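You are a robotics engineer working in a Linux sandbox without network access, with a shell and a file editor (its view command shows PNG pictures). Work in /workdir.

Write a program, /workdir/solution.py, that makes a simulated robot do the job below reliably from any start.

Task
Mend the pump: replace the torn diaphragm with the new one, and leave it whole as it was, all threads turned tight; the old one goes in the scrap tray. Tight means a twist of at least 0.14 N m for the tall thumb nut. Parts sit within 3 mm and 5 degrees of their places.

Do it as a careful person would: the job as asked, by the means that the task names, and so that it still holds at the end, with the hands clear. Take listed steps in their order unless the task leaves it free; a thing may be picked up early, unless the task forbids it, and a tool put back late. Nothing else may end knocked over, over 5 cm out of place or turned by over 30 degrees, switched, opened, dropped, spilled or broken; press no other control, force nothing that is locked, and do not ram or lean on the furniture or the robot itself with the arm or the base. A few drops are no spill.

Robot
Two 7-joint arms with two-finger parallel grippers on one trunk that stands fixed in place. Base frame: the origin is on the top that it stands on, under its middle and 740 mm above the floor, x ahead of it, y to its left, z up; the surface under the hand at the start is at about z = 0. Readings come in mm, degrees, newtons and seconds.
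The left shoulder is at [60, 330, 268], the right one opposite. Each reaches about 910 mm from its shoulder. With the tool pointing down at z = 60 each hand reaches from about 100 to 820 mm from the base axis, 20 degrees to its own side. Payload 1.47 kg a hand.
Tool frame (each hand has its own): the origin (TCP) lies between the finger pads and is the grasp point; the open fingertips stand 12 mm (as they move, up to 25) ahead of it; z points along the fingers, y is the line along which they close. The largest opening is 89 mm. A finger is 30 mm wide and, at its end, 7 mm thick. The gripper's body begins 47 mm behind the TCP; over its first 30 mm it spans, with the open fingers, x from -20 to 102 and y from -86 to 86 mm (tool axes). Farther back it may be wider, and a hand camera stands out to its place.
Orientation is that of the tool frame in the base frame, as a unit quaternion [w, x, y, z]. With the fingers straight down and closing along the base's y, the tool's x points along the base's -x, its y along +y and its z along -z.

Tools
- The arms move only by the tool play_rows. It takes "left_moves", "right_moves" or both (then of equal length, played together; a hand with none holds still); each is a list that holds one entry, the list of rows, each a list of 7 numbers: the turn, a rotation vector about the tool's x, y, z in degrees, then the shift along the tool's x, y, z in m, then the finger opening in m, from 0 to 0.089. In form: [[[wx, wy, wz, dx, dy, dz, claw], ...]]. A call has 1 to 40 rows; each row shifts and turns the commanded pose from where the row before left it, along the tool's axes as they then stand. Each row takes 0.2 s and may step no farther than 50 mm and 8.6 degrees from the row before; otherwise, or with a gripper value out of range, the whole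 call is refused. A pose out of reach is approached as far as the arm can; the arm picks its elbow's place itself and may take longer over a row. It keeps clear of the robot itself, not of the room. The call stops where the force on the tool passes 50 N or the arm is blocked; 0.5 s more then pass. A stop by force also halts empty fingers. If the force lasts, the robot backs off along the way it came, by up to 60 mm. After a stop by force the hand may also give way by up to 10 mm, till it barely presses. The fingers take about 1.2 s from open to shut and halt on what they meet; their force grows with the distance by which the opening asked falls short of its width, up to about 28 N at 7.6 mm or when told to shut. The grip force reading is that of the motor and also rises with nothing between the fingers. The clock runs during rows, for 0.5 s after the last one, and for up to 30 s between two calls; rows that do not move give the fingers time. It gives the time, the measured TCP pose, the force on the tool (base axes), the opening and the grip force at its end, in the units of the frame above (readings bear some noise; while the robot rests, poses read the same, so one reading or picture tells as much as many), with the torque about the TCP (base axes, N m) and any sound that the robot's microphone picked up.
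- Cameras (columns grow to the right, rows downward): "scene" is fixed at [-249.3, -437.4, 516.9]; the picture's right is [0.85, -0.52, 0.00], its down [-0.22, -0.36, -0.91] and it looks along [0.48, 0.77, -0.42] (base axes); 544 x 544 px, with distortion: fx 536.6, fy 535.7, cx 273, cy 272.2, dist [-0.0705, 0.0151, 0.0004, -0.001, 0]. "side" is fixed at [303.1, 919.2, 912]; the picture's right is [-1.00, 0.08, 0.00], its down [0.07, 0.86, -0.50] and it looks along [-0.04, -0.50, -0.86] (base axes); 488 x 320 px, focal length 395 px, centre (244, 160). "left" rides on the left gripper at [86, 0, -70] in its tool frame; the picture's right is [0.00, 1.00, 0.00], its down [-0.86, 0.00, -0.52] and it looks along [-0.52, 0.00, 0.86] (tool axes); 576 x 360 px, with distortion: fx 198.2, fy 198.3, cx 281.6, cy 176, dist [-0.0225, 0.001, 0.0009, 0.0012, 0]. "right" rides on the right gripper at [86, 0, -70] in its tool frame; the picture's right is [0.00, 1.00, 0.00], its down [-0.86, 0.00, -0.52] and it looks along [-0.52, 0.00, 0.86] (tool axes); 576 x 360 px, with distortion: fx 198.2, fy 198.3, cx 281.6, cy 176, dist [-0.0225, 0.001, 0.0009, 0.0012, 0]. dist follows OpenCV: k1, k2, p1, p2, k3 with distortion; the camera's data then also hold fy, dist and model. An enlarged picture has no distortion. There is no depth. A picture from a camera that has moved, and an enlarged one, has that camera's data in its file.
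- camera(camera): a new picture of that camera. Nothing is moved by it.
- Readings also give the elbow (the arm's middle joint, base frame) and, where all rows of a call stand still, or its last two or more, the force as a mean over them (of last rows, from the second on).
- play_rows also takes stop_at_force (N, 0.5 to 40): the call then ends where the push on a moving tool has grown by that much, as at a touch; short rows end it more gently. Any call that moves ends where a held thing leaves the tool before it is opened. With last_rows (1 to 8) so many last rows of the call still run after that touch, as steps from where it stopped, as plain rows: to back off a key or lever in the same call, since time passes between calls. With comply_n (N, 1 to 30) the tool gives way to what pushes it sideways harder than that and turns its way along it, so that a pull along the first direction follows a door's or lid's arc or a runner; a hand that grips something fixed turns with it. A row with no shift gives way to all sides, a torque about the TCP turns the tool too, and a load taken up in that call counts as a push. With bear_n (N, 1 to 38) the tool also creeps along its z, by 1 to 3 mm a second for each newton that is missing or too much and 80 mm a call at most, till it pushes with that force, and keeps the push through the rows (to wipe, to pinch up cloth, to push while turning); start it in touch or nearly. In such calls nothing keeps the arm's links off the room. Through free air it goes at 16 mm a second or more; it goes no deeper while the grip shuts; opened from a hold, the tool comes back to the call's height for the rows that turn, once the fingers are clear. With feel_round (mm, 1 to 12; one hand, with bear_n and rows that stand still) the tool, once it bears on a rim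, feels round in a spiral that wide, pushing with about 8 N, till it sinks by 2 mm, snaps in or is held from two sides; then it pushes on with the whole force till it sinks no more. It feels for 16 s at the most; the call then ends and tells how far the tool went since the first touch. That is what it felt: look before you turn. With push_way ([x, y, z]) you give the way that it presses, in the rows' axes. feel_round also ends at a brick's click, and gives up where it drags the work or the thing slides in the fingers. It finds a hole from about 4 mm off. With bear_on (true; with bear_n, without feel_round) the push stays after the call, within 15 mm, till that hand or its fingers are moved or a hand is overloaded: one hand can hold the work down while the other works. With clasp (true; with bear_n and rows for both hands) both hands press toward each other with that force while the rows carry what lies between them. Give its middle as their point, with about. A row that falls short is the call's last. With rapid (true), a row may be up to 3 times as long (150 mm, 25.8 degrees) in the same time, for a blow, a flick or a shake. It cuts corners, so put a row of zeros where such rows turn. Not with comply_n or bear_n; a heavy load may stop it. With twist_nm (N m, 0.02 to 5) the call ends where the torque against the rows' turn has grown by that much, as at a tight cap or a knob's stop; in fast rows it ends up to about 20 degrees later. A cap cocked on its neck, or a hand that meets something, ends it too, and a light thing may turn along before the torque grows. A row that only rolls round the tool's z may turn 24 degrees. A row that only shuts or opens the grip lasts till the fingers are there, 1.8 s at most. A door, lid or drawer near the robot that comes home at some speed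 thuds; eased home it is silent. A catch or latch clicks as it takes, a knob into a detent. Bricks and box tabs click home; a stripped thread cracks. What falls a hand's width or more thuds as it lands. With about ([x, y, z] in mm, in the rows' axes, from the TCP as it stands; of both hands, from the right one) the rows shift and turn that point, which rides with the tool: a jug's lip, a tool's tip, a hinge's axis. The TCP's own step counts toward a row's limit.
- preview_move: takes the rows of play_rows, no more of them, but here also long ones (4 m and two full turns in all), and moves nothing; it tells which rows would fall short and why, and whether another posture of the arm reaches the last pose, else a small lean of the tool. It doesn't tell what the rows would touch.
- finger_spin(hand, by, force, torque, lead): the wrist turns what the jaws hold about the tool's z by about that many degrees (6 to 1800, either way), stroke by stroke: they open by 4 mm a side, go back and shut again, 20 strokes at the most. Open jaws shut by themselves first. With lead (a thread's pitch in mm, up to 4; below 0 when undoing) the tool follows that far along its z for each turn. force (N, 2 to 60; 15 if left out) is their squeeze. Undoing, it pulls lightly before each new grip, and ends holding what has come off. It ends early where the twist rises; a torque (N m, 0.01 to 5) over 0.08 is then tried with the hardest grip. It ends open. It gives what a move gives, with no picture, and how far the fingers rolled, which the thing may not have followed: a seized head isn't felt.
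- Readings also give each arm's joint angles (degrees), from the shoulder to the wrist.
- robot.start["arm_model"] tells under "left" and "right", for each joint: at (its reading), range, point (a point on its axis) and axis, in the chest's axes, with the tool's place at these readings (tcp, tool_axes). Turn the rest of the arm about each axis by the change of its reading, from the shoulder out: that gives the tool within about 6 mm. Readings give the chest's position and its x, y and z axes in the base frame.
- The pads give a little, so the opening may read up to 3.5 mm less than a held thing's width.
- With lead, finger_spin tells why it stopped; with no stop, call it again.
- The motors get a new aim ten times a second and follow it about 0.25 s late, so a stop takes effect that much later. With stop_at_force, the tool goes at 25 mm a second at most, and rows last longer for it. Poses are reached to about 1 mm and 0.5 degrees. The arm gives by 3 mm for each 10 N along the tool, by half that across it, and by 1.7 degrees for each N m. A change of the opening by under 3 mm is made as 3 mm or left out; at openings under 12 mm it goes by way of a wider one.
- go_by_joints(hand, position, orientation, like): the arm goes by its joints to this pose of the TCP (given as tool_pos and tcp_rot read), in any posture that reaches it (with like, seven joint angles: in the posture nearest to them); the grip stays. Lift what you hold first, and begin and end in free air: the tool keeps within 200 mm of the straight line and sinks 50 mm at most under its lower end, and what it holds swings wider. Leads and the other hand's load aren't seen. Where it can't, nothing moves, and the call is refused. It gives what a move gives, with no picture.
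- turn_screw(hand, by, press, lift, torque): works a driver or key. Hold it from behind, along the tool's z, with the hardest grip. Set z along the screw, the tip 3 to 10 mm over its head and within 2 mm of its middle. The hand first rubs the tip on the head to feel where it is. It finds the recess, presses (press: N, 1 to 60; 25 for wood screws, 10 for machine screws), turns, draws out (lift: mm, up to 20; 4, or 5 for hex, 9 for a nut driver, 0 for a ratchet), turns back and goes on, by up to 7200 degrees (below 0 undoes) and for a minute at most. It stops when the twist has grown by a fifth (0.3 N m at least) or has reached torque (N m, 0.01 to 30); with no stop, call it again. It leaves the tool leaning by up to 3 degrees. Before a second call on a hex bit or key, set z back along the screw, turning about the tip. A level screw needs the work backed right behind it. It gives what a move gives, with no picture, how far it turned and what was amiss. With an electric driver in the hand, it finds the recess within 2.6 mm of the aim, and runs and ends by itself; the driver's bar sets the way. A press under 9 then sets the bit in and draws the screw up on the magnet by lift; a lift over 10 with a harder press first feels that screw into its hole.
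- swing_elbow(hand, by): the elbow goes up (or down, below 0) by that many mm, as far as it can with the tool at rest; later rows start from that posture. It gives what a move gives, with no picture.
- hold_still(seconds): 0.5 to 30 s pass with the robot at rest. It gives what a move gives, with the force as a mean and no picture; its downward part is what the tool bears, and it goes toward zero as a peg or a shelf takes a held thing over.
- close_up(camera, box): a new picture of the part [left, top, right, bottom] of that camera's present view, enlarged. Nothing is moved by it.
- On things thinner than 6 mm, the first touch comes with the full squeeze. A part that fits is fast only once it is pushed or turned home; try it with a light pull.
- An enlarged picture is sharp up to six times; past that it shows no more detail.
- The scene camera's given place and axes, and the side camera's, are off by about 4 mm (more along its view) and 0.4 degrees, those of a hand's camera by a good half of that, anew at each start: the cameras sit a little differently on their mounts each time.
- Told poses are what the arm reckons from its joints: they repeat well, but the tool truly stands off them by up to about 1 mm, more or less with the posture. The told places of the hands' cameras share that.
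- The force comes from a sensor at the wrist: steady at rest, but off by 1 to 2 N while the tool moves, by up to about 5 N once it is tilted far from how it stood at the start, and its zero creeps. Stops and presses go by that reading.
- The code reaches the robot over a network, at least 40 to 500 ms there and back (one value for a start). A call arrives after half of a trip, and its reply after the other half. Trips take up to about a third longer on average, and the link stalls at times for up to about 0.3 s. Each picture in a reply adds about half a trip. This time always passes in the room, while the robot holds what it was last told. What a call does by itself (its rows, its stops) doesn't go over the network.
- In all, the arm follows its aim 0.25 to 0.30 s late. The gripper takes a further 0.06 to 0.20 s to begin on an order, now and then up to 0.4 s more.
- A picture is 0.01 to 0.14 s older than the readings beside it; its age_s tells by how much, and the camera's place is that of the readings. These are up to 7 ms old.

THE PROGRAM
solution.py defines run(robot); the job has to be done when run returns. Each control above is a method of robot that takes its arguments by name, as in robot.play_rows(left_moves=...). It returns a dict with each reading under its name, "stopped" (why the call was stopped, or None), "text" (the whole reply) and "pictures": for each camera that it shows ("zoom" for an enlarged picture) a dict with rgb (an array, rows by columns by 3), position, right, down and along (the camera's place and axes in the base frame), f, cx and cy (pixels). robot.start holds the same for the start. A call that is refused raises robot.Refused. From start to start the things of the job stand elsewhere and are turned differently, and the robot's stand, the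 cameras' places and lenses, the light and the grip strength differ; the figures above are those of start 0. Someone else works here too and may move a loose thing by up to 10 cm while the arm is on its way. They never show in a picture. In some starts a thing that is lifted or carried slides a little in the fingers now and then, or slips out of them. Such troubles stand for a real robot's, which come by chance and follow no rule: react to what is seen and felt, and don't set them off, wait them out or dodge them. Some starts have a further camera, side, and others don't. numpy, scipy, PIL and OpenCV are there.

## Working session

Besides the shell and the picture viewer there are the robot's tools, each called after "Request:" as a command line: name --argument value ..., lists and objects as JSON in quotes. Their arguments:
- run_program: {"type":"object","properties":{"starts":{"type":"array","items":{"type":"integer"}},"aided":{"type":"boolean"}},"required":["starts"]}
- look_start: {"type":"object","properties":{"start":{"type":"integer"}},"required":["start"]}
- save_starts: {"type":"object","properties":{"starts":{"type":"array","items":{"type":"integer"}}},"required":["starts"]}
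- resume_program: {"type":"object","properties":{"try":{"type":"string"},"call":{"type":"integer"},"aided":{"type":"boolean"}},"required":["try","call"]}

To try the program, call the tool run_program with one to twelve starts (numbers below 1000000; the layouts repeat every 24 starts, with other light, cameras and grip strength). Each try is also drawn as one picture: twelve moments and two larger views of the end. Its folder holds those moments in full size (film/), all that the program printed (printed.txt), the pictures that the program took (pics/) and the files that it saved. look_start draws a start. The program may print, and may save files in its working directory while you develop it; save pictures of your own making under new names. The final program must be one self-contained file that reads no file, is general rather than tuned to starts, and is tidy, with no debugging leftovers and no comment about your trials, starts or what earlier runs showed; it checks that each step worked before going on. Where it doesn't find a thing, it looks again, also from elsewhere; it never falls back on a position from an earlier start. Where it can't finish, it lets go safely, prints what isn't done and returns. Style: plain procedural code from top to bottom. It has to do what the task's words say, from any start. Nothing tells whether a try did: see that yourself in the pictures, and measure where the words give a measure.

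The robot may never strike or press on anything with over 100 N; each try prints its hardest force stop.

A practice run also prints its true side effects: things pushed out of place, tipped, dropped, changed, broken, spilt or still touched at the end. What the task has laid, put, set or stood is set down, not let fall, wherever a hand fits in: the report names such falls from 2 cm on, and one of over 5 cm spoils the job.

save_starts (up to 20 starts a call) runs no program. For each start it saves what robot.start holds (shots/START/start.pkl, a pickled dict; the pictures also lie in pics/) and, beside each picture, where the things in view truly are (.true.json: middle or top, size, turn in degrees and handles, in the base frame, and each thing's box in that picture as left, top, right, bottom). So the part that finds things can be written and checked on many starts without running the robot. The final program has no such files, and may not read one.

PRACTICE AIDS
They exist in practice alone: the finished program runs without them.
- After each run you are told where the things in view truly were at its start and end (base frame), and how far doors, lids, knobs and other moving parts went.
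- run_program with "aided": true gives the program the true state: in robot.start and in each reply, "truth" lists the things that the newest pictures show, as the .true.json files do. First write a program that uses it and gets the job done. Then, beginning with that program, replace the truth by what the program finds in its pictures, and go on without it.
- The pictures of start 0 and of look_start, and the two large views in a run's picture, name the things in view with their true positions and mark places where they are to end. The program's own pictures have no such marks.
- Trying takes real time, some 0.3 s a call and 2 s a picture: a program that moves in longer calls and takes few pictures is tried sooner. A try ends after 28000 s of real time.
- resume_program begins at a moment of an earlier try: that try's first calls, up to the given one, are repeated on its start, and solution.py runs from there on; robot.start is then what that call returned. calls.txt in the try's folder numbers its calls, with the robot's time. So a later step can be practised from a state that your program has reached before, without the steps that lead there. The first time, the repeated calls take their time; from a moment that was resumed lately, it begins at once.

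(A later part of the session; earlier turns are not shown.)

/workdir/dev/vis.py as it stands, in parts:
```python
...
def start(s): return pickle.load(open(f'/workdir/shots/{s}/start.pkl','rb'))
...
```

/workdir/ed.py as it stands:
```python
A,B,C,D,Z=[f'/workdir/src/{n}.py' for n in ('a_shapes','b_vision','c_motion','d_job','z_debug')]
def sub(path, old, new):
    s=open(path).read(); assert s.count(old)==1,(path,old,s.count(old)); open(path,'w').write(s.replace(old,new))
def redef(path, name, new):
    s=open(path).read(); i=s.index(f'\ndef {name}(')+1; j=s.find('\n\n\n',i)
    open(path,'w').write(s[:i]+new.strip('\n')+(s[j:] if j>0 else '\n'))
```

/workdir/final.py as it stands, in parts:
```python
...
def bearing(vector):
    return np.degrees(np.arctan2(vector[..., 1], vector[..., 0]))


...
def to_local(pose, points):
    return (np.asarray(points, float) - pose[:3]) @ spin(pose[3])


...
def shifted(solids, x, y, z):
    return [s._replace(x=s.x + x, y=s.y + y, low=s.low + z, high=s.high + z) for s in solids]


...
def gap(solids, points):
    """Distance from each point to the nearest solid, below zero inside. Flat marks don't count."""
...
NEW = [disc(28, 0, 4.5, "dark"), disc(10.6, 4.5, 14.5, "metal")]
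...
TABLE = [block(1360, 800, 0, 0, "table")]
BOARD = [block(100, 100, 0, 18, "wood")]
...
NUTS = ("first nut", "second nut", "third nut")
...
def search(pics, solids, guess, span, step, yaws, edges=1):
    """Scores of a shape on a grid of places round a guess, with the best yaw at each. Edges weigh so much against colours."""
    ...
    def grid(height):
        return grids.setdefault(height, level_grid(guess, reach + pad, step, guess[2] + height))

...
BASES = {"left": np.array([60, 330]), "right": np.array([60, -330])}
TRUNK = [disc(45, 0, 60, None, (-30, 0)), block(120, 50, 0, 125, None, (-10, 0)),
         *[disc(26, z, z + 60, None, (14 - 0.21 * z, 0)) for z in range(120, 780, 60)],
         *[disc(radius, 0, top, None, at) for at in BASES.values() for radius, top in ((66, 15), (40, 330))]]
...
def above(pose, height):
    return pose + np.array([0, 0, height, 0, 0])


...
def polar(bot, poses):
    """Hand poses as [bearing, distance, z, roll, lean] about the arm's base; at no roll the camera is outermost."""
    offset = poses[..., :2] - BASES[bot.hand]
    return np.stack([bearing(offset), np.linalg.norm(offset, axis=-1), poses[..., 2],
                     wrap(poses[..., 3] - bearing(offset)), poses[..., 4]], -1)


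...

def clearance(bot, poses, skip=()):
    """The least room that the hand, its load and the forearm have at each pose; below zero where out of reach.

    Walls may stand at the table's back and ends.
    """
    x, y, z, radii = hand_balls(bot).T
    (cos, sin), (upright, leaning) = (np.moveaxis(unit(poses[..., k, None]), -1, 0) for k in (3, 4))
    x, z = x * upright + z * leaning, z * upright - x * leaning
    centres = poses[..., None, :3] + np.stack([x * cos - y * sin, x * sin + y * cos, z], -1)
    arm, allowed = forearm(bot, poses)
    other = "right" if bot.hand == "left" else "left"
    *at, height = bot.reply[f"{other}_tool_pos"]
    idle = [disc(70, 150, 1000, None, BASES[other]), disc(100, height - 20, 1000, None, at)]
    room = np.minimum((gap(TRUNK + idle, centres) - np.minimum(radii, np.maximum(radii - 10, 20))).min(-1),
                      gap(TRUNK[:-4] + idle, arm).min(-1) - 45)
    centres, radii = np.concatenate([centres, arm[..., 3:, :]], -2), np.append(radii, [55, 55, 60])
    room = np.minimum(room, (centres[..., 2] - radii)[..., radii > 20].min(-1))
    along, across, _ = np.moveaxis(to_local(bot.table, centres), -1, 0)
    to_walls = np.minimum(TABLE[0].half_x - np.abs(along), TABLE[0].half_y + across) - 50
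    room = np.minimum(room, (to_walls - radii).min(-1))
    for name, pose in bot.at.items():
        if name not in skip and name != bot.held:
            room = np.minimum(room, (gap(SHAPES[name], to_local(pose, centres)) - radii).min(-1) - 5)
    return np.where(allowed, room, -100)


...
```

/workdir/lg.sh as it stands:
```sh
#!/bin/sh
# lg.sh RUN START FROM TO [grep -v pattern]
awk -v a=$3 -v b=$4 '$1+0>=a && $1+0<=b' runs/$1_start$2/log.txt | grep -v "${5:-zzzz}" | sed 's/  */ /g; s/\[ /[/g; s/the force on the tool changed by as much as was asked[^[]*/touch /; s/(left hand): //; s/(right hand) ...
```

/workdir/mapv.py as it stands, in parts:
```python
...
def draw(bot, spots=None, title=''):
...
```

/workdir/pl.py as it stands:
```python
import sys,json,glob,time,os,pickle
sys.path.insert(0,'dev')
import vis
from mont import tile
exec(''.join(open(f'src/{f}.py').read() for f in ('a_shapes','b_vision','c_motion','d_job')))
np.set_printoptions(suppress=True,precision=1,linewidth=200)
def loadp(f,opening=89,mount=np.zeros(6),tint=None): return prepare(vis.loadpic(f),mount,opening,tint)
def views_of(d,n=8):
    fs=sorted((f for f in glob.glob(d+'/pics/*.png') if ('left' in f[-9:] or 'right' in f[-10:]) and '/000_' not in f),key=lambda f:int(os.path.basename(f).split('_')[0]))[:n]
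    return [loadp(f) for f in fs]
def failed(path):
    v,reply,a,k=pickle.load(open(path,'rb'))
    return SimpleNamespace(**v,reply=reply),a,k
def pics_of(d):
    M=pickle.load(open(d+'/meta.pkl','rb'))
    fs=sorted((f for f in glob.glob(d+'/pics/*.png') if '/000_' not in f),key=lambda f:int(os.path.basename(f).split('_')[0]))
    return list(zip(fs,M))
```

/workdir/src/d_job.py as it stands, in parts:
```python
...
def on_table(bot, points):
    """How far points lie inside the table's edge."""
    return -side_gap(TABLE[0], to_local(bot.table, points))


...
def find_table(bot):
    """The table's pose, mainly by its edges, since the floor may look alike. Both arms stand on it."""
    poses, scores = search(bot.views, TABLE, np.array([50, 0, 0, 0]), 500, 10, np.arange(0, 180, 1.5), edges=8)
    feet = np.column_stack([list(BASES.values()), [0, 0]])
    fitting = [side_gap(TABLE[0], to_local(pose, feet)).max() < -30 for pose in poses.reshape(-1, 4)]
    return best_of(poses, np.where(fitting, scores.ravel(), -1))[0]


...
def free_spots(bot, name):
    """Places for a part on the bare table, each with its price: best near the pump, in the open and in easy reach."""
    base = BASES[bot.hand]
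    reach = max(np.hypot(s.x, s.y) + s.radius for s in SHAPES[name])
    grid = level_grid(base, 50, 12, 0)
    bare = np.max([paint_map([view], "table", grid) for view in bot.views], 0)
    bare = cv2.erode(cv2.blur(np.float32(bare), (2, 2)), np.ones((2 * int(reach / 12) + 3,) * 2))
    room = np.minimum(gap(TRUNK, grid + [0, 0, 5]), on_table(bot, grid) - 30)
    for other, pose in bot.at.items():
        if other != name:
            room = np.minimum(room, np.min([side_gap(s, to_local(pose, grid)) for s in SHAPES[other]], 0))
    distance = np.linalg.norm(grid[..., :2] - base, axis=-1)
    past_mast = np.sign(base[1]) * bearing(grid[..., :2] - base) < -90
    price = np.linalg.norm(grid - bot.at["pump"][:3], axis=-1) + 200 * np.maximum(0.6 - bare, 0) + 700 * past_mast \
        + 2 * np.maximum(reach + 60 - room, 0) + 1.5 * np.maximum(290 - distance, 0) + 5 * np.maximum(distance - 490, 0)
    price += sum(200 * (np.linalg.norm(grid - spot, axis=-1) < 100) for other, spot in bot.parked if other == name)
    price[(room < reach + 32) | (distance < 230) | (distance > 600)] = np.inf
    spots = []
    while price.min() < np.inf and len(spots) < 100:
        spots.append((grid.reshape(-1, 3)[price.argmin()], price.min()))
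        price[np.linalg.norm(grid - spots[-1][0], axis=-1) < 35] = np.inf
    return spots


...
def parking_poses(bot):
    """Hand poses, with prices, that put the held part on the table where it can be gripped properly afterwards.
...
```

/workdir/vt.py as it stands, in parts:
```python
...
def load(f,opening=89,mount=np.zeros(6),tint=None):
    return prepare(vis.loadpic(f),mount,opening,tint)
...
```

```bash
cd /workdir && cat > t14.py <<'EOF'
exec(open('mapv.py').read().split("if __name__")[0])
from PIL import Image
runs={}
for d in sorted(glob.glob('runs/02[5-8]_start*')): runs[int(d.split('start')[1])%24]=d
def base_state(d):
    f=f'dev/st_{os.path.basename(d)}.pkl'
    M=pickle.load(open(d+'/meta.pkl','rb'))
    m=[m for m in M if m['by']=='check_pump'][0]
    bot=SimpleNamespace(views=views_of(d,12),at=dict(m['at']),fitted=dict(m['fitted']),parked=[],tilt={},held=None,tips=False,held_well=True,held_lean=0,held_yaw=0,opening=30)
    if os.path.exists(f): bot.table=pickle.load(open(f,'rb'))
    else:
        bot.table=find_table(bot); bot.table[3]+=180*(to_local(bot.table,bot.at['tray'][:3])[1]<0); pickle.dump(bot.table,open(f,'wb'))
    bot.hand,far=sorted(BASES,key=lambda h:np.linalg.norm(BASES[h]-bot.at['pump'][:2]))
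    S=pickle.load(open(f'shots/{int(d.split("start")[1])%24}/start.pkl','rb'))
    p=np.array(S[far+'_tool_pos'][:2])-BASES[far]
    bot.reply={far+'_tool_pos':[*(BASES[far]+150*p/np.linalg.norm(p)),540]}
    return bot
if __name__=='__main__':
    ims=[]
    for L,d in sorted(runs.items()):
        bot=base_state(d); out=[]
        for n in (*NUTS,'pump head','valve plate'):
            bot.held=n; bot.fitted.pop(n)
            g,p=parking_poses(bot)
            room=np.minimum(clearance(bot,g),clearance(bot,above(g,30))); c=p+3*np.maximum(25-room,0); c[room<=0]=np.inf
            b=g[c.argmin()]; bot.at[n]=np.array([*b[:2],0,0]); out.append(polar(bot,b)[:2].round().astype(int).tolist()+[int(c.min())])
        print(L,bot.hand,'pump',polar(bot,np.append(bot.at['pump'],0))[:2].round(),out)
        im=draw(bot,None,str(L)); ims.append(cv2.resize(im,None,fx=0.55,fy=0.55,interpolation=cv2.INTER_AREA))
    Image.fromarray(np.vstack([np.hstack(ims[i:i+4]) for i in range(0,24,4)])).save('pics/map.png')
EOF
ls shots | head -30 | tr '\n' ' '; time python3 t14.py
```

```text
0 1 10 11 12 13 14 15 16 17 18 19 2 20 21 22 23 3 4 5 6 7 8 9 0 left pump [ 14. 206.] [[-20, 281, 172], [26, 333, 180], [36, 283, 196], [17, 490, 315], [-39, 231, 327]]
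1 left pump [-59. 300.] [[-69, 437, 150], [-59, 463, 162], [-46, 450, 171], [42, 289, 477], [-36, 490, 298]]
2 left pump [ -0. 197.] [[-33, 286, 231], [-48, 323, 240], [-62, 284, 267], [81, 292, 325], [-61, 397, 366]]
3 left pump [-60. 149.] [[-68, 285, 146], [-53, 300, 185], [-80, 341, 235], [12, 294, 284], [-10, 353, 324]]
4 left pump [ -7. 261.] [[4, 385, 147], [16, 387, 183], [-5, 398, 216], [11, 501, 375], [-73, 288, 323]]
5 right pump [ 71. 305.] [[88, 420, 172], [48, 289, 220], [89, 492, 249], [-95, 289, 599], [-117, 365, 691]]
6 left pump [-65. 247.] [[-79, 379, 163], [-32, 296, 176], [-76, 457, 222], [-2, 324, 304], [-90, 456, 275]]
7 right pump [ 52. 315.] [[61, 451, 150], [73, 364, 150], [71, 444, 191], [87, 469, 300], [-75, 285, 545]]
8 left pump [-83. 258.] [[-74, 387, 147], [-63, 338, 166], [-85, 410, 182], [-8, 266, 359], [-73, 490, 271]]
9 left pump [-47. 211.] [[-75, 335, 180], [-79, 257, 236], [0, 336, 247], [13, 419, 402], [15, 285, 318]]
10 left pump [-65. 333.] [[-63, 483, 150], [-51, 461, 158], [-73, 490, 168], [9, 231, 493], [42, 289, 501]]
11 left pump [-49. 236.] [[-77, 332, 166], [-63, 349, 200], [-73, 402, 217], [18, 315, 311], [-87, 457, 308]]
12 left pump [ -7. 272.] [[11, 391, 153], [0, 420, 162], [-36, 266, 208], [-62, 231, 369], [10, 487, 283]]
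13 left pump [ -6. 213.] [[13, 320, 144], [-38, 290, 157], [2, 372, 166], [-66, 290, 263], [28, 354, 263]]
14 left pump [-69. 318.] [[-54, 430, 146], [-46, 382, 167], [-65, 489, 172], [-41, 493, 329], [-55, 526, 461]]
15 right pump [ 67. 269.] [[66, 408, 143], [83, 411, 169], [75, 410, 207], [-114, 290, 558], [90, 492, 319]]
16 right pump [ 68. 256.] [[67, 403, 148], [59, 393, 199], [76, 396, 225], [-99, 292, 544], [-128, 334, 597]]
17 left pump [-34. 198.] [[-20, 319, 166], [-51, 324, 177], [-66, 290, 160], [-74, 425, 301], [27, 322, 283]]
18 left pump [-33. 158.] [[-65, 279, 182], [-21, 296, 182], [-36, 283, 216], [14, 396, 311], [1, 492, 424]]
19 left pump [-81. 203.] [[-52, 290, 162], [-73, 326, 198], [-35, 293, 212], [-5, 289, 313], [-2, 456, 480]]
20 left pump [-24. 166.] [[-48, 289, 155], [-35, 293, 193], [-66, 290, 198], [3, 445, 307], [16, 349, 319]]
21 right pump [ 73. 279.] [[82, 412, 143], [62, 408, 144], [72, 429, 179], [-107, 288, 569], [90, 480, 279]]
22 left pump [-53. 156.] [[-57, 286, 155], [-73, 288, 167], [-40, 281, 185], [12, 344, 310], [-79, 379, 313]]Traceback (most recent call last):
  File "/workdir/t14.py", line 21, in <module>
    bot=base_state(d); out=[]
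  File "/workdir/t14.py", line 8, in base_state
    m=[m for m in M if m['by']=='check_pump'][0]
      ~~~~~~~~~~~~~~~~~~~~~~~~~~~~~~~~~~~~~~~^^^
IndexError: list index out of range

real	0m37.192s
user	0m43.311s
sys	0m0.204s
```

```bash
cd /workdir && for d in runs/02[5-8]_start*; do s=${d##*start}; [ $((s%24)) = 23 ] && { echo $d; cat $d/printed.txt | tail -3; tail -5 $d/log.txt | cut -c1-200; }; done; ls runs | cut -d_ -f1 | uniq -c | tail -6
```

```text
runs/025_start2423
The pump is mended and the torn diaphragm lies in the scrap tray.
1253.6      TURNED -6.05 dev 1.2 J [-51. -70.   6. 170.  13.  90.  35.]
1256.7    fasten -> None 
1256.7  put_on -> None cpu2.1
1259.7  approach -> [175.24 361.12 330.31  20.     0.  ] 
1259.7  END cpu 38
runs/026_start2423
Stopped: test. Not done: take off the first nut, take off the second nut, take off the third nut, take off the pump head, take off the valve plate, scrap the torn diaphragm, fit the new diaphragm, fit the valve plate, fit the pump head, fit the first nut, fit the second nut, fit the third nut
  54.8    pic call 36 at [392.2 147.7 469.5] roll -135 elb 0
  54.8    spot_in_views 14 <(11,)> -> [420.  64.   0. 217.] 
  54.8    spot_in_views 14 <(11,)> -> [462. 120.   0. 209.] 
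  54.8    LEAF [450.  104.    0.  213.5] table [350. 190.   0.  45.] hand [392.2  147.7  469.5  196.21   0.  ]
  54.8  END cpu 4
     12 023
     12 024
     12 025
     10 026
     12 027
     12 028
```

```bash
cd /workdir && python3 - <<'EOF'
exec(open('/workdir/ed.py').read())
sub(D,'''    past_mast = np.sign(base[1]) * bearing(grid[..., :2] - base) < -90
    price = np.linalg.norm(grid - bot.at["pump"][:3], axis=-1) + 200 * np.maximum(0.6 - bare, 0) + 700 * past_mast \\
        + 2 * np.maximum(reach + 60 - room, 0) + 1.5 * np.maximum(290 - distance, 0) + 5 * np.maximum(distance - 490, 0)
''','''    toward_mast = -np.sign(base[1]) * bearing(grid[..., :2] - base)
    shortfalls = ((200, 0.6 - bare), (2, reach + 60 - room), (2, 150 - to_walls(bot, grid)),
                  (1.5, 290 - distance), (5, distance - 490), (25, toward_mast - 78))
    price = np.linalg.norm(grid - bot.at["pump"][:3], axis=-1) + sum(k * np.maximum(x, 0) for k, x in shortfalls)
''')
sub(C,'''    along, across, _ = np.moveaxis(to_local(bot.table, centres), -1, 0)
    to_walls = np.minimum(TABLE[0].half_x - np.abs(along), TABLE[0].half_y + across) - 50
    room = np.minimum(room, (to_walls - radii).min(-1))
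''','''    room = np.minimum(room, (to_walls(bot, centres) - radii).min(-1))
''')
sub(C,'''def clearance(bot, poses, skip=()):
    """The least room that the hand, its load and the forearm have at each pose; below zero where out of reach.

    Walls may stand at the table's back and ends.
    """
''','''def to_walls(bot, points):
    """The room left to the walls that may stand at the table's back and ends."""
    along, across, _ = np.moveaxis(to_local(bot.table, points), -1, 0)
    return np.minimum(TABLE[0].half_x - np.abs(along), TABLE[0].half_y + across) - 50


def clearance(bot, poses, skip=()):
    """The least room that the hand, its load and the forearm have at each pose; below zero where out of reach."""
''')
EOF
sed -i 's/02\[5-8\]/02[578]/' t14.py; python3 t14.py
```

```text
0 left pump [ 14. 206.] [[-20, 281, 172], [26, 333, 180], [36, 283, 196], [17, 490, 315], [-39, 231, 327]]
1 left pump [-59. 300.] [[-69, 437, 150], [-59, 463, 162], [-46, 450, 171], [42, 289, 477], [-36, 490, 298]]
2 left pump [ -0. 197.] [[-33, 286, 231], [-48, 323, 240], [-62, 284, 267], [83, 278, 338], [-61, 397, 366]]
3 left pump [-60. 149.] [[-68, 285, 146], [-53, 300, 185], [-78, 344, 209], [12, 294, 284], [-10, 353, 324]]
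4 left pump [ -7. 261.] [[4, 385, 147], [16, 387, 183], [-5, 398, 216], [11, 501, 375], [-73, 288, 323]]
5 right pump [ 71. 305.] [[48, 289, 220], [39, 247, 287], [84, 447, 376], [-95, 289, 599], [-117, 365, 691]]
6 left pump [-65. 247.] [[-32, 296, 176], [-77, 381, 187], [-75, 460, 223], [-2, 324, 304], [24, 290, 400]]
7 right pump [ 52. 315.] [[61, 451, 150], [73, 364, 150], [71, 444, 191], [86, 469, 505], [-75, 285, 545]]
8 left pump [-83. 258.] [[-74, 387, 147], [-63, 338, 166], [-50, 315, 186], [-78, 504, 355], [-24, 290, 316]]
9 left pump [-47. 211.] [[-75, 335, 180], [0, 336, 247], [12, 282, 262], [13, 419, 402], [39, 231, 433]]
10 left pump [-65. 333.] [[-63, 483, 150], [-51, 461, 158], [-73, 490, 168], [9, 231, 493], [42, 289, 501]]
11 left pump [-49. 236.] [[-77, 332, 166], [-63, 349, 200], [-73, 402, 217], [18, 315, 311], [-77, 492, 358]]
12 left pump [ -7. 272.] [[11, 391, 153], [0, 420, 162], [-36, 266, 208], [-62, 231, 369], [10, 487, 283]]
13 left pump [ -6. 213.] [[13, 320, 144], [-38, 290, 157], [2, 372, 166], [-66, 290, 263], [28, 354, 263]]
14 left pump [-69. 318.] [[-54, 430, 146], [-46, 382, 167], [-65, 489, 172], [-41, 493, 329], [-55, 526, 461]]
15 right pump [ 67. 269.] [[66, 408, 143], [77, 431, 172], [58, 383, 216], [-114, 290, 558], [86, 493, 515]]
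16 right pump [ 68. 256.] [[67, 403, 148], [59, 393, 199], [77, 370, 199], [-99, 292, 544], [-128, 334, 597]]
17 left pump [-34. 198.] [[-20, 319, 166], [-51, 324, 177], [-66, 290, 160], [-74, 425, 301], [27, 322, 283]]
18 left pump [-33. 158.] [[-65, 279, 182], [-21, 296, 182], [-36, 283, 216], [14, 396, 311], [1, 492, 424]]
19 left pump [-81. 203.] [[-52, 290, 162], [-73, 326, 198], [-35, 293, 212], [-5, 289, 313], [-2, 456, 480]]
20 left pump [-24. 166.] [[-48, 289, 155], [-35, 293, 193], [-66, 290, 198], [3, 445, 307], [16, 349, 319]]
21 right pump [ 73. 279.] [[66, 408, 152], [77, 443, 166], [56, 406, 184], [-107, 288, 569], [-28, 231, 525]]
22 left pump [-53. 156.] [[-57, 286, 155], [-73, 288, 167], [-40, 281, 185], [12, 344, 310], [-79, 379, 339]]
23 left pump [ 17. 159.] [[35, 293, 150], [-19, 292, 188], [25, 344, 204], [13, 469, 315], [-39, 231, 318]]
```

View /workdir/pics/map.png

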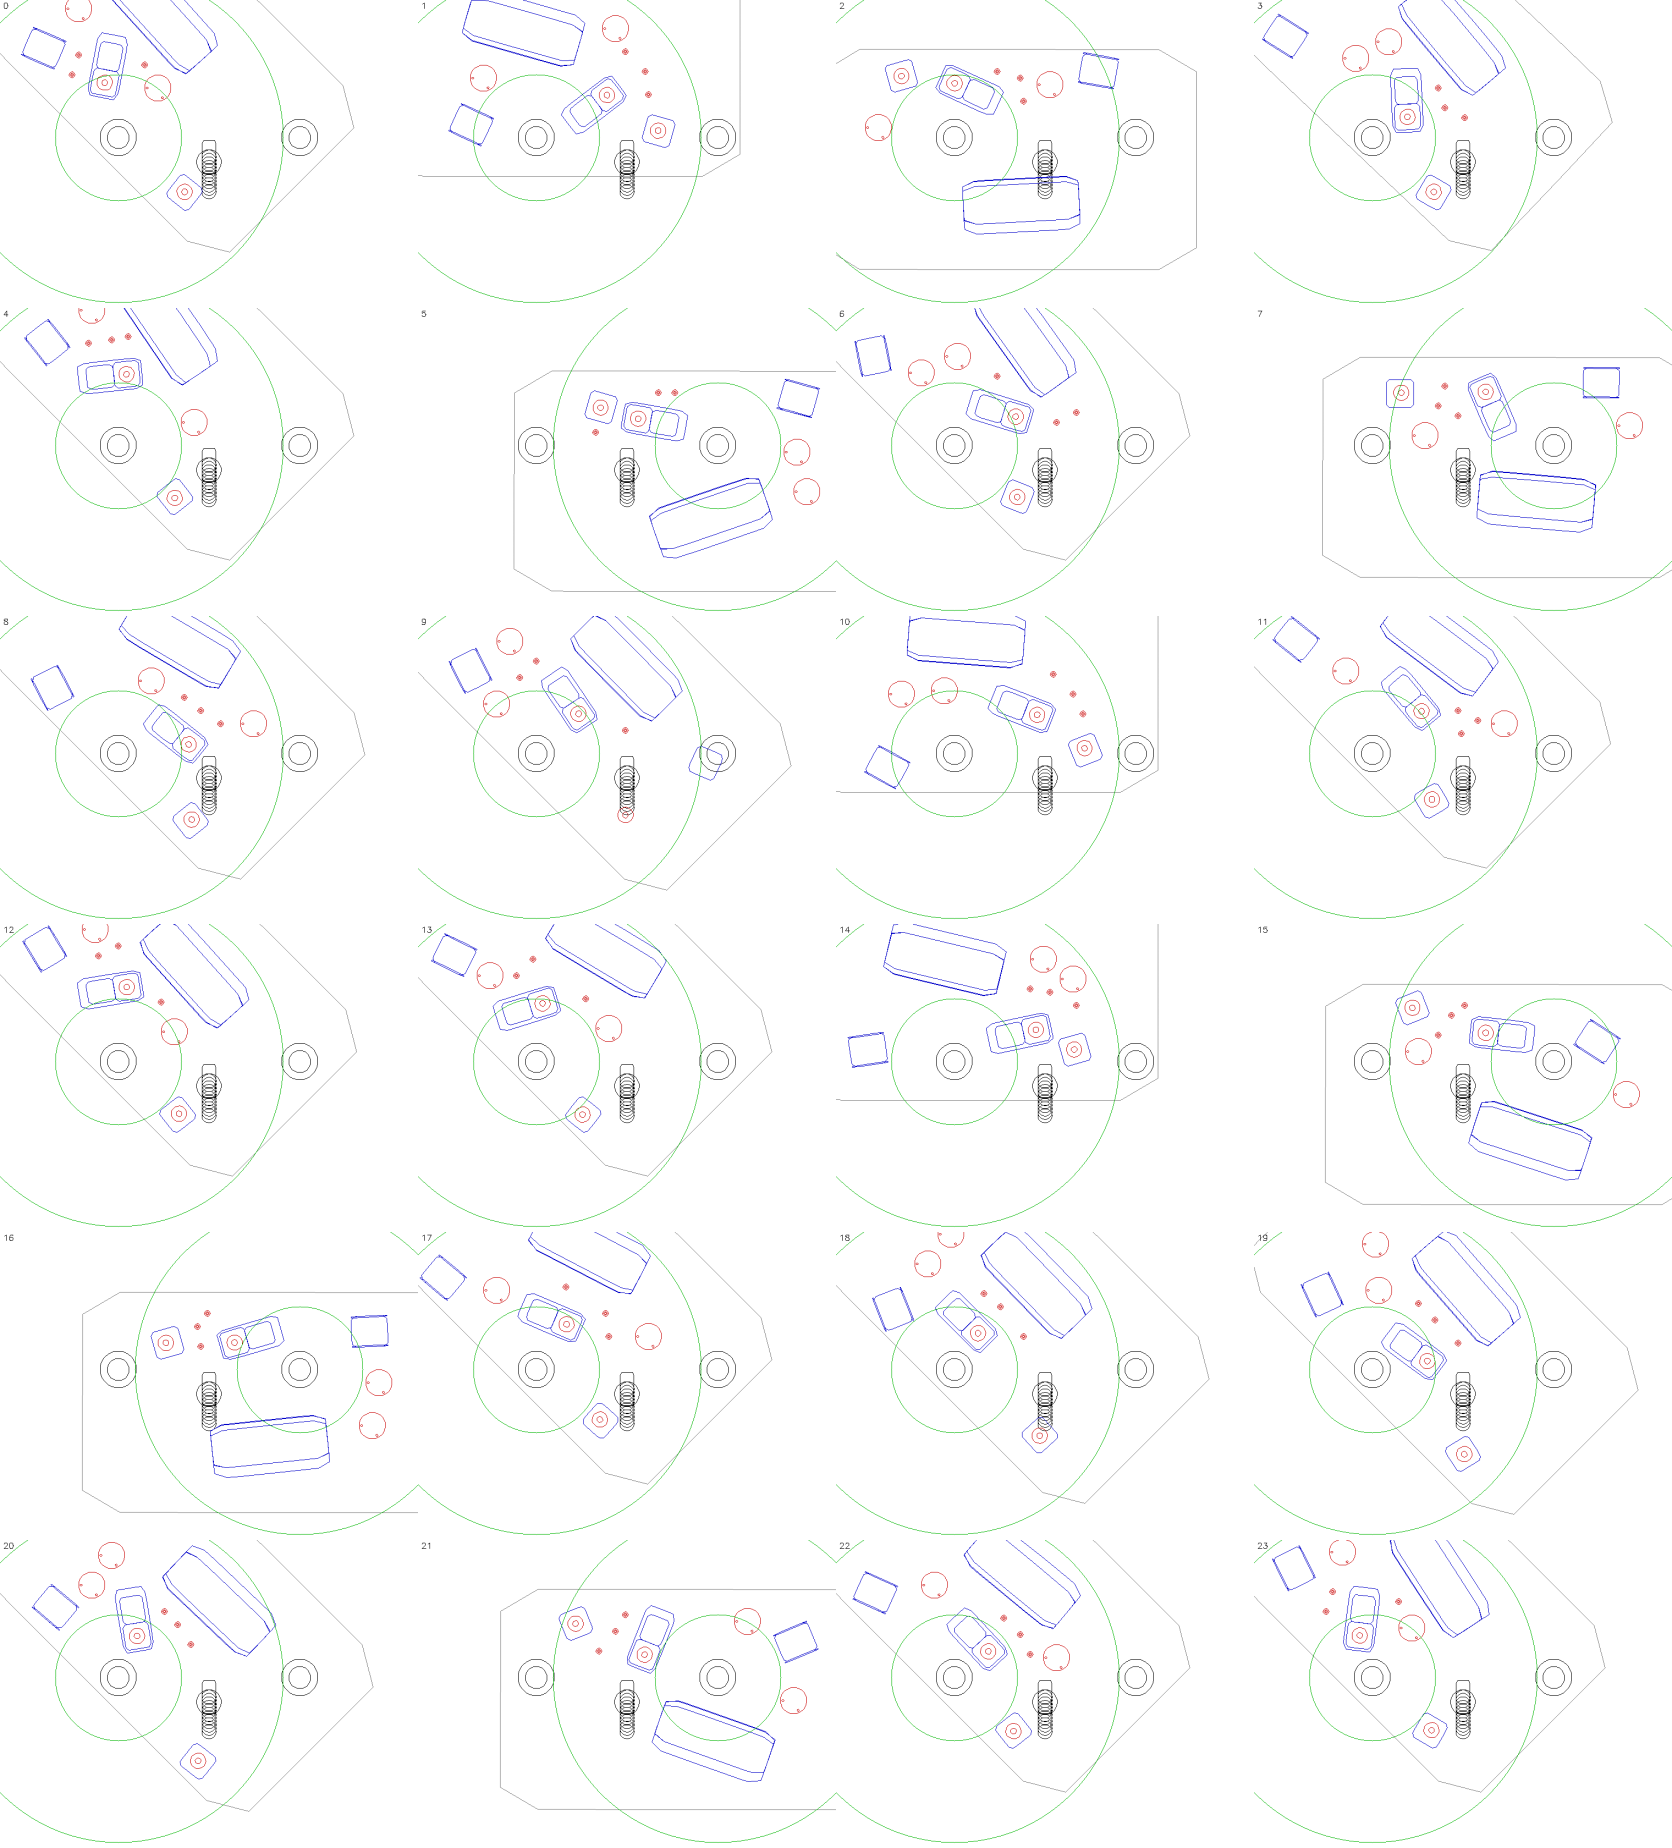

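```bash
cd /workdir && for d in runs/02[578]_start*; do s=${d##*start}; [ $((s%24)) = 9 ] && echo $d; done; W=200 ./lg.sh 025 2409 0 200 "refine\|lower\|STOP" | head -48; grep -n "put_on new" -A22 runs/025_start2409/log.txt | sed 's/  */ /g' | cut -c1-170 | head -30
```

```text
runs/027_start2457awk: fatal: cannot open file `runs/025_start2409/log.txt' for reading: No such file or directory
grep: runs/025_start2409/log.txt: No such file or directory
```

```bash
cd /workdir && W=200 ./lg.sh 027 2457 0 200 "refine\|lower\|STOP" | head -52 | tail -42; grep -n "put_on new" -A22 runs/027_start2457/log.txt | sed 's/  */ /g' | cut -c1-170 | head -30; python3 -c "
import json; T=json.load(open('truth24.json')); print({k:v['centre'] for k,v in T['9'].items()})"
```

```text
 20.4 spot_in_views 10 -> [360. 570. 0. 24.] 
 20.4 spot_in_views 7 -> [25. -286. 0. 336.] 
 28.8 STRAIGHT 23 -> [10. -22. 0. 98. -0. 104. -62.]
 31.1 approach -> [312.43 77.57 470. -45. 0. ] 
 35.1 pic call 28 at [312.5 77.7 469.8] roll -135 elb -3
 37.8 pic call 30 at [312.5 78. 469.5] roll -45 elb -1
 40.4 pic call 32 at [312.3 77.7 469.7] roll 45 elb -2
 43.0 pic call 34 at [312.6 78.1 469.5] roll 135 elb -7
 43.0 spot_in_views 14 <(11,)> -> [382. 22. 0. 217.] 
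 43.0 > look_for pump
 46.9 approach -> [190. 145.36 310. 60. 0. ] 
 46.9 pic call 37 at [189.3 145.6 310.1] roll 115 elb -14
 46.9 locate [210. 180. 0. 216.] 110 40 -> ([203.94 176.93 -0.35 214.02], 0.63) 
 46.9 look_for -> True cpu1.2
 46.9 pic call 38 at [189.3 145.6 310.1] roll 115 elb -14
 46.9 pic call 39 at [189.3 145.6 310.1] roll 115 elb -14
 52.6 approach -> [173.29 202.64 249.65 320. 0. ] 
 52.6 pic call 42 at [173.2 202.6 249.7] roll 8 elb 155
 52.6 pic call 43 at [173.2 202.6 249.7] roll 8 elb 155
 56.6 approach -> [234.58 202.64 249.65 220. 0. ] 
 56.6 pic call 46 at [235. 202.6 250.4] roll -104 elb 286
 56.6 pic call 47 at [235. 202.6 250.4] roll -104 elb 286
 59.7 STRAIGHT -39 -> [45. -56. -6. 155. -5. 80. -98.]
 66.8 approach -> [183.94 142.29 249.65 60. 0. ] 
 66.8 pic call 52 at [184.4 141.5 249.1] roll 117 elb -256 TRUTH [('spares bo', [-163.0, 8.0, 9.0], -159.0, 0)]
 66.8 pic call 53 at [184.4 141.5 249.1] roll 117 elb -256
 66.8 fit_mount [203.94 176.93 -0.35 214.02] -> ([204.5 176.4 0.02 214. ], [1.05 0.32 -0.42 0. -0.12 0. ], 0.87) cpu5.0
 66.8 > look_for new diaphragm
 66.8 approach -> None 
 66.8 pic call 54 at [184.4 141.5 249.1] roll 117 elb -256
 66.8 locate [25. -286. 0. 336.] 110 0 -> ([95.17 -315.63 0.14 336. ], 0.18) 
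 66.8 locate [25. -286. 18. 336.] 110 0 -> ([103.09 -292.36 17.99 336. ], 0.19) 
 66.8 approach -> None 
 66.8 pic call 55 at [184.4 141.5 249.1] roll 117 elb -256
 66.8 locate [25. -286. 0. 336.] 180 0 -> ([56.31 -289.12 -0.03 336. ], 0.19) 
 66.8 locate [25. -286. 18. 336.] 180 0 -> ([102.34 -281.87 18.06 336. ], 0.19) 
 66.8 approach -> None 
 66.8 pic call 56 at [184.4 141.5 249.1] roll 117 elb -256
 66.8 locate [25. -286. 0. 336.] 250 0 -> ([56.56 -289.75 -0.1 336. ], 0.19) 
 66.8 locate [25. -286. 18. 336.] 250 0 -> ([220.17 -90.67 18.08 336. ], 0.21) 
 76.4 STRAIGHT 38 -> [53. -53. 2. 154. 2. 79. 114.]
 80.0 approach -> [41.28 0.53 390. 16.75 0. ] 
232: 500.4 > put_on new diaphragm
233- 500.4 > pick_up new diaphragm
234- 500.4 PREVIEW 40 row 34.. (row 34: the arm would meet the robot's body; short by 28.0 mm and 1.0 degrees; another posture of the arm reaches the last pose)
235- 505.4 PREVIEW 28 row 25 (row 25: the arm would meet the robot's body; short by 16.0 mm and 0.0 degrees; another posture of the arm reaches the last pose)
236- 508.0 PREVIEW 24 row 21 (row 21: the arm would meet the robot's body; short by 17.0 mm and 0.0 degrees; another posture of the arm reaches the last pose)
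237- 512.8 STRAIGHT 27 -> [ 82. -58. 2. 164. 2. 75. 47.]
238- 512.8 PREVIEW 18 row 15 (row 15: the arm would meet the robot's body; short by 19.0 mm and 0.0 degrees; another posture of the arm reaches the last pose)
239- 518.1 STRAIGHT 22 -> [122. -33. 3. 172. 3. 41. 48.]
240- 521.2 approach <(96, 5)> 55 <(96,)> False -> [-163.92 5.31 31. 285. 0. ] cpu3.7
241- 521.2 STRAIGHT 90 -> [ 36. -11. 90. 143. 18. 38. 36.]
242- 521.2 pic call 314 at [-163.8 4.8 86.6] roll 50 elb -59
243- 521.2 locate [-163.92 5.31 0. 0. ] 12 0 -> ([-164.11 15.43 0.17 0. ], 0.43) 
244- 521.2 > look_for new diaphragm
245- 521.2 STRAIGHT 90 -> [ 36. -11. 90. 143. 18. 38. 36.]
246- 523.9 approach -> [-170.87 44.7 180. 280. 0. ] 
247- 523.9 pic call 322 at [-171. 44.5 180.1] roll 49 elb -126
248- 523.9 locate [-163.92 5.31 0. 0. ] 110 0 -> ([-163.85 12.12 0.33 0. ], 0.62) 
249- 523.9 look_for -> True 
250- 527.6 STRAIGHT 56 -> [125. -16. 4. 142. 2. 54. 48.]
251- 530.6 approach <(96, 5)> 55 <(96,)> False -> [-163.85 12.12 31. 285. 0. ] 
252- 531.7 STRAIGHT 87 -> [ 45. -6. 81. 144. 10. 37. 43.]
253- 531.7 pic call 333 at [-164.1 12.5 85.9] roll 50 elb -31
254- 531.7 locate [-163.85 12.12 0. 0. ] 12 0 -> ([-162.39 15.32 0.28 0. ], 0.42) Traceback (most recent call last):
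  File "<string>", line 2, in <module>
    import json; T=json.load(open('truth24.json')); print({k:v['centre'] for k,v in T['9'].items()})
                                                             ~^^^^^^^^^^
KeyError: 'centre'
```

```bash
cd /workdir && sed -n 254,290p runs/027_start2457/log.txt | sed 's/  */ /g' | cut -c1-170; cat runs/027_start2457/printed.txt; grep -c . runs/027_start2457/log.txt; cat > t15.py <<'EOF'
exec(open('mapv.py').read().split("if __name__")[0])
T=json.load(open('truth24.json'))
for d in sorted(glob.glob('runs/02[1-8]_start*')):
    L=int(d.split('start')[1])%24
    if not os.path.exists(d+'/meta.pkl'): continue
    M=pickle.load(open(d+'/meta.pkl','rb'))
    m=[m for m in M if 'board' in m['at']][0]
    e=[np.linalg.norm(m['at'][a][:2]-np.array(T[str(L)][b]['centre'][:2])) for a,b in (('board','new diaphragm'),('tray','scrap tray'))]
    if max(e)>25: print(d,L,np.round(e))
print(len(glob.glob('runs/02[1-8]_start*')))
EOF
python3 t15.py
```

```text
 531.7 locate [-163.85 12.12 0. 0. ] 12 0 -> ([-162.39 15.32 0.28 0. ], 0.42) 
 535.2 STOP row 7 (left hand): the force on the tool changed by as much as was asked; the c [-163. 11.7 47.4] F [1.4 0.2 1.5] T 0.0 w 30.0
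 535.2 lower [-163.85 12.12 31. 285. 0. ] 5 -> 47.40 
 536.2 pick_up -> False cpu4.3
 536.2 > look_for new diaphragm
 536.2 STRAIGHT 85 -> [ 42. -11. 85. 144. 19. 38. 36.]
 538.4 approach -> [-170.8 51.51 180. 280. 0. ] 
 538.4 pic call 344 at [-170.3 51.9 180.3] roll 50 elb -132 TRUTH [('new diaph', [-163.0, 7.0, 25.0], -159.0, 0)]
 538.4 locate [-163.85 12.12 0. 0. ] 110 0 -> ([-164.16 11.26 0.32 0. ], 0.62) 
 538.4 look_for -> True 
 538.4 > pick_up new diaphragm
 543.4 STRAIGHT 55 -> [126. -18. 4. 143. 2. 54. 48.]
 546.6 approach <(576, 5)> 55 <(576,)> True -> [-164.16 11.26 31. 270. 0. ] 
 546.6 STRAIGHT 86 -> [ 40. -12. 86. 144. 20. 38. 20.]
 546.6 pic call 356 at [-164.2 10.6 86.3] roll 35 elb -64
 546.6 locate [-164.16 11.26 0. 0. ] 12 0 -> ([-160.11 14.63 0.52 0. ], 0.40) 
 546.6 > look_for new diaphragm
 546.6 STRAIGHT 86 -> [ 40. -12. 86. 144. 20. 38. 20.]
 549.5 approach -> [-171.1 50.65 180. 280. 0. ] 
 549.5 pic call 364 at [-171.1 50.4 180.4] roll 50 elb -140
 549.5 locate [-164.16 11.26 0. 0. ] 110 0 -> ([-163.97 11.49 0.26 0. ], 0.62) 
 549.5 look_for -> True 
 553.4 STRAIGHT 57 -> [125. -18. 4. 143. 2. 54. 48.]
 556.5 approach <(576, 5)> 55 <(576,)> True -> [-163.97 11.49 31. 270. 0. ] 
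 556.5 STRAIGHT 87 -> [ 39. -12. 87. 144. 20. 39. 20.]
 556.5 pic call 375 at [-163.6 11.7 86. ] roll 35 elb -64
 556.5 locate [-163.97 11.49 0. 0. ] 12 0 -> ([-160.51 14.83 0.53 0. ], 0.40) 
 560.8 STOP row 12 (left hand): the force on the tool changed by as much as was asked; the [-164.2 11.7 47. ] F [ 0.9 -0.3 0.5] T 0.01 w 37.9
 560.8 lower [-163.97 11.49 31. 270. 0. ] 5 -> 47.00 
 563.2 pick_up -> True 
 563.2 > park
 565.0 STRAIGHT 104 -> [ 24. -13. 104. 145. 23. 34. 18.]
 565.0 PREVIEW 21 row 10 (row 10: the arm would meet the robot's body; short by 16.0 mm and 2.0 degrees; another posture of the arm reaches the last pose)
 571.4 STRAIGHT 60 -> [122. -16. 4. 160. 2. 36. 34.]
 575.3 approach 30 -> [ 84.25 92.47 31. -69.17 0. ] cpu1.8
 578.6 STOP row 10 (left hand): the force on the tool changed by as much as was asked; the [84.7 91.9 29.9] F [ 1. -0.4 0.7] T 0.01 w 14.9
 578.6 lower [ 84.25 92.47 21. -69.17 0. ] -> 29.90 
The pump is mended and the torn diaphragm lies in the scrap tray.
468Traceback (most recent call last):
  File "/workdir/t15.py", line 8, in <module>
    e=[np.linalg.norm(m['at'][a][:2]-np.array(T[str(L)][b]['centre'][:2])) for a,b in (('board','new diaphragm'),('tray','scrap tray'))]
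                                              ~~~~~~~~~^^^
KeyError: 'scrap tray'
```

```bash
cd /workdir && python3 -c "
import json; T=json.load(open('truth24.json')); print(T['9'].keys()); print({k:v for k,v in T['9'].items() if 'centre' not in v})"; cat > t15.py <<'EOF'
exec(open('mapv.py').read().split("if __name__")[0])
T=json.load(open('truth24.json'))
ds=sorted(glob.glob('runs/01[5-9]_start*')+glob.glob('runs/02[0-8]_start*')); n=0
for d in ds:
    L=int(d.split('start')[1])%24
    if not os.path.exists(d+'/meta.pkl'): continue
    M=pickle.load(open(d+'/meta.pkl','rb'))
    m=[m for m in M if 'board' in m['at']]
    if not m: continue
    m=m[0]; n+=1
    e=[np.linalg.norm(m['at'][a][:2]-np.array(T[str(L)][b]['centre'][:2])) for a,b in (('board','new diaphragm'),)]
    if max(e)>20: print(d,L,np.round(e),m['at']['board'])
print(n)
EOF
python3 t15.py
```

```text
dict_keys(['vacuum pump', 'new diaphragm', 'valve plate', 'pump head', 'tall thumb nut', 'scrap', 'pump leaflet', 'scrap tray'])
{'scrap': {'name': 'scrap', 'top': [361.0, 568.0, 4.0], 'size': [124.0, 104.0], 'yaw': -153.0}}
runs/027_start2457 9 [349.] [  25. -286.    0.  336.]
94
```

```bash
cd /workdir && cat > t15.py <<'EOF'
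exec(open('t14.py').read().split("if __name__")[0])
T=json.load(open('truth24.json'))
for d in sorted(glob.glob('runs/02[578]_start*')):
    L=int(d.split('start')[1])%24
    if L not in (9,18,19,20,3,4,8): continue
    bot=base_state(d); true=np.array(T[str(L)]['new diaphragm']['centre'][:2]); out=[]
    for views in (bot.views[:8],bot.views):
        poses,sc=search(views,BOARD+shifted(NEW,0,0,18),bot.table*[1,1,0,0],780,7,range(0,90,8),edges=0)
        sc=np.where(on_table(bot,poses[...,:3])>0,sc,-1); near=np.linalg.norm(poses[...,:2]-true,axis=-1)<40
        free=gap(TRUNK,poses[...,:3]+[0,0,5])>40
        out.append((round(float(sc[near].max()),2),round(float(sc[~near].max()),2),round(float(sc[~near&free].max()),2)))
    print(d,L,out)
EOF
python3 t15.py
```

```text
Traceback (most recent call last):
  File "/workdir/t15.py", line 1, in <module>
    exec(open('t14.py').read().split("if __name__")[0])
    ~~~~^^^^^^^^^^^^^^^^^^^^^^^^^^^^^^^^^^^^^^^^^^^^^^^
  File "<string>", line 1
    exec(open('mapv.py').read().split("
                                      ^
SyntaxError: unterminated string literal (detected at line 1)
```

```bash
cd /workdir && sed -i "1s/.*/exec(open('mapv.py').read().rsplit('if __name'+'__',1)[0])/" t14.py && sed -i "1s/.*/exec(open('t14.py').read().rsplit('if __name'+'__',1)[0])/" t15.py && python3 t15.py
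```

```text
runs/025_start2403 3 [(0.36, 0.06, 0.03), (0.38, 0.06, 0.03)]
runs/025_start2408 8 [(0.25, 0.09, 0.04), (0.27, 0.07, 0.04)]
runs/025_start2418 18 [(0.2, 0.09, 0.05), (0.24, 0.08, 0.05)]
runs/025_start2419 19 [(0.1, 0.05, 0.05), (0.2, 0.04, 0.04)]
runs/025_start2420 20 [(0.14, 0.07, 0.03), (0.13, 0.05, 0.03)]
runs/027_start2452 4 [(0.46, 0.09, 0.06), (0.47, 0.09, 0.05)]
runs/027_start2456 8 [(0.35, 0.09, 0.04), (0.34, 0.08, 0.04)]
runs/027_start2457 9 [(0.06, 0.07, 0.04), (0.1, 0.07, 0.04)]
runs/028_start2475 3 [(0.34, 0.07, 0.04), (0.38, 0.07, 0.03)]
runs/028_start2492 20 [(0.2, 0.07, 0.05), (0.26, 0.07, 0.04)]
```

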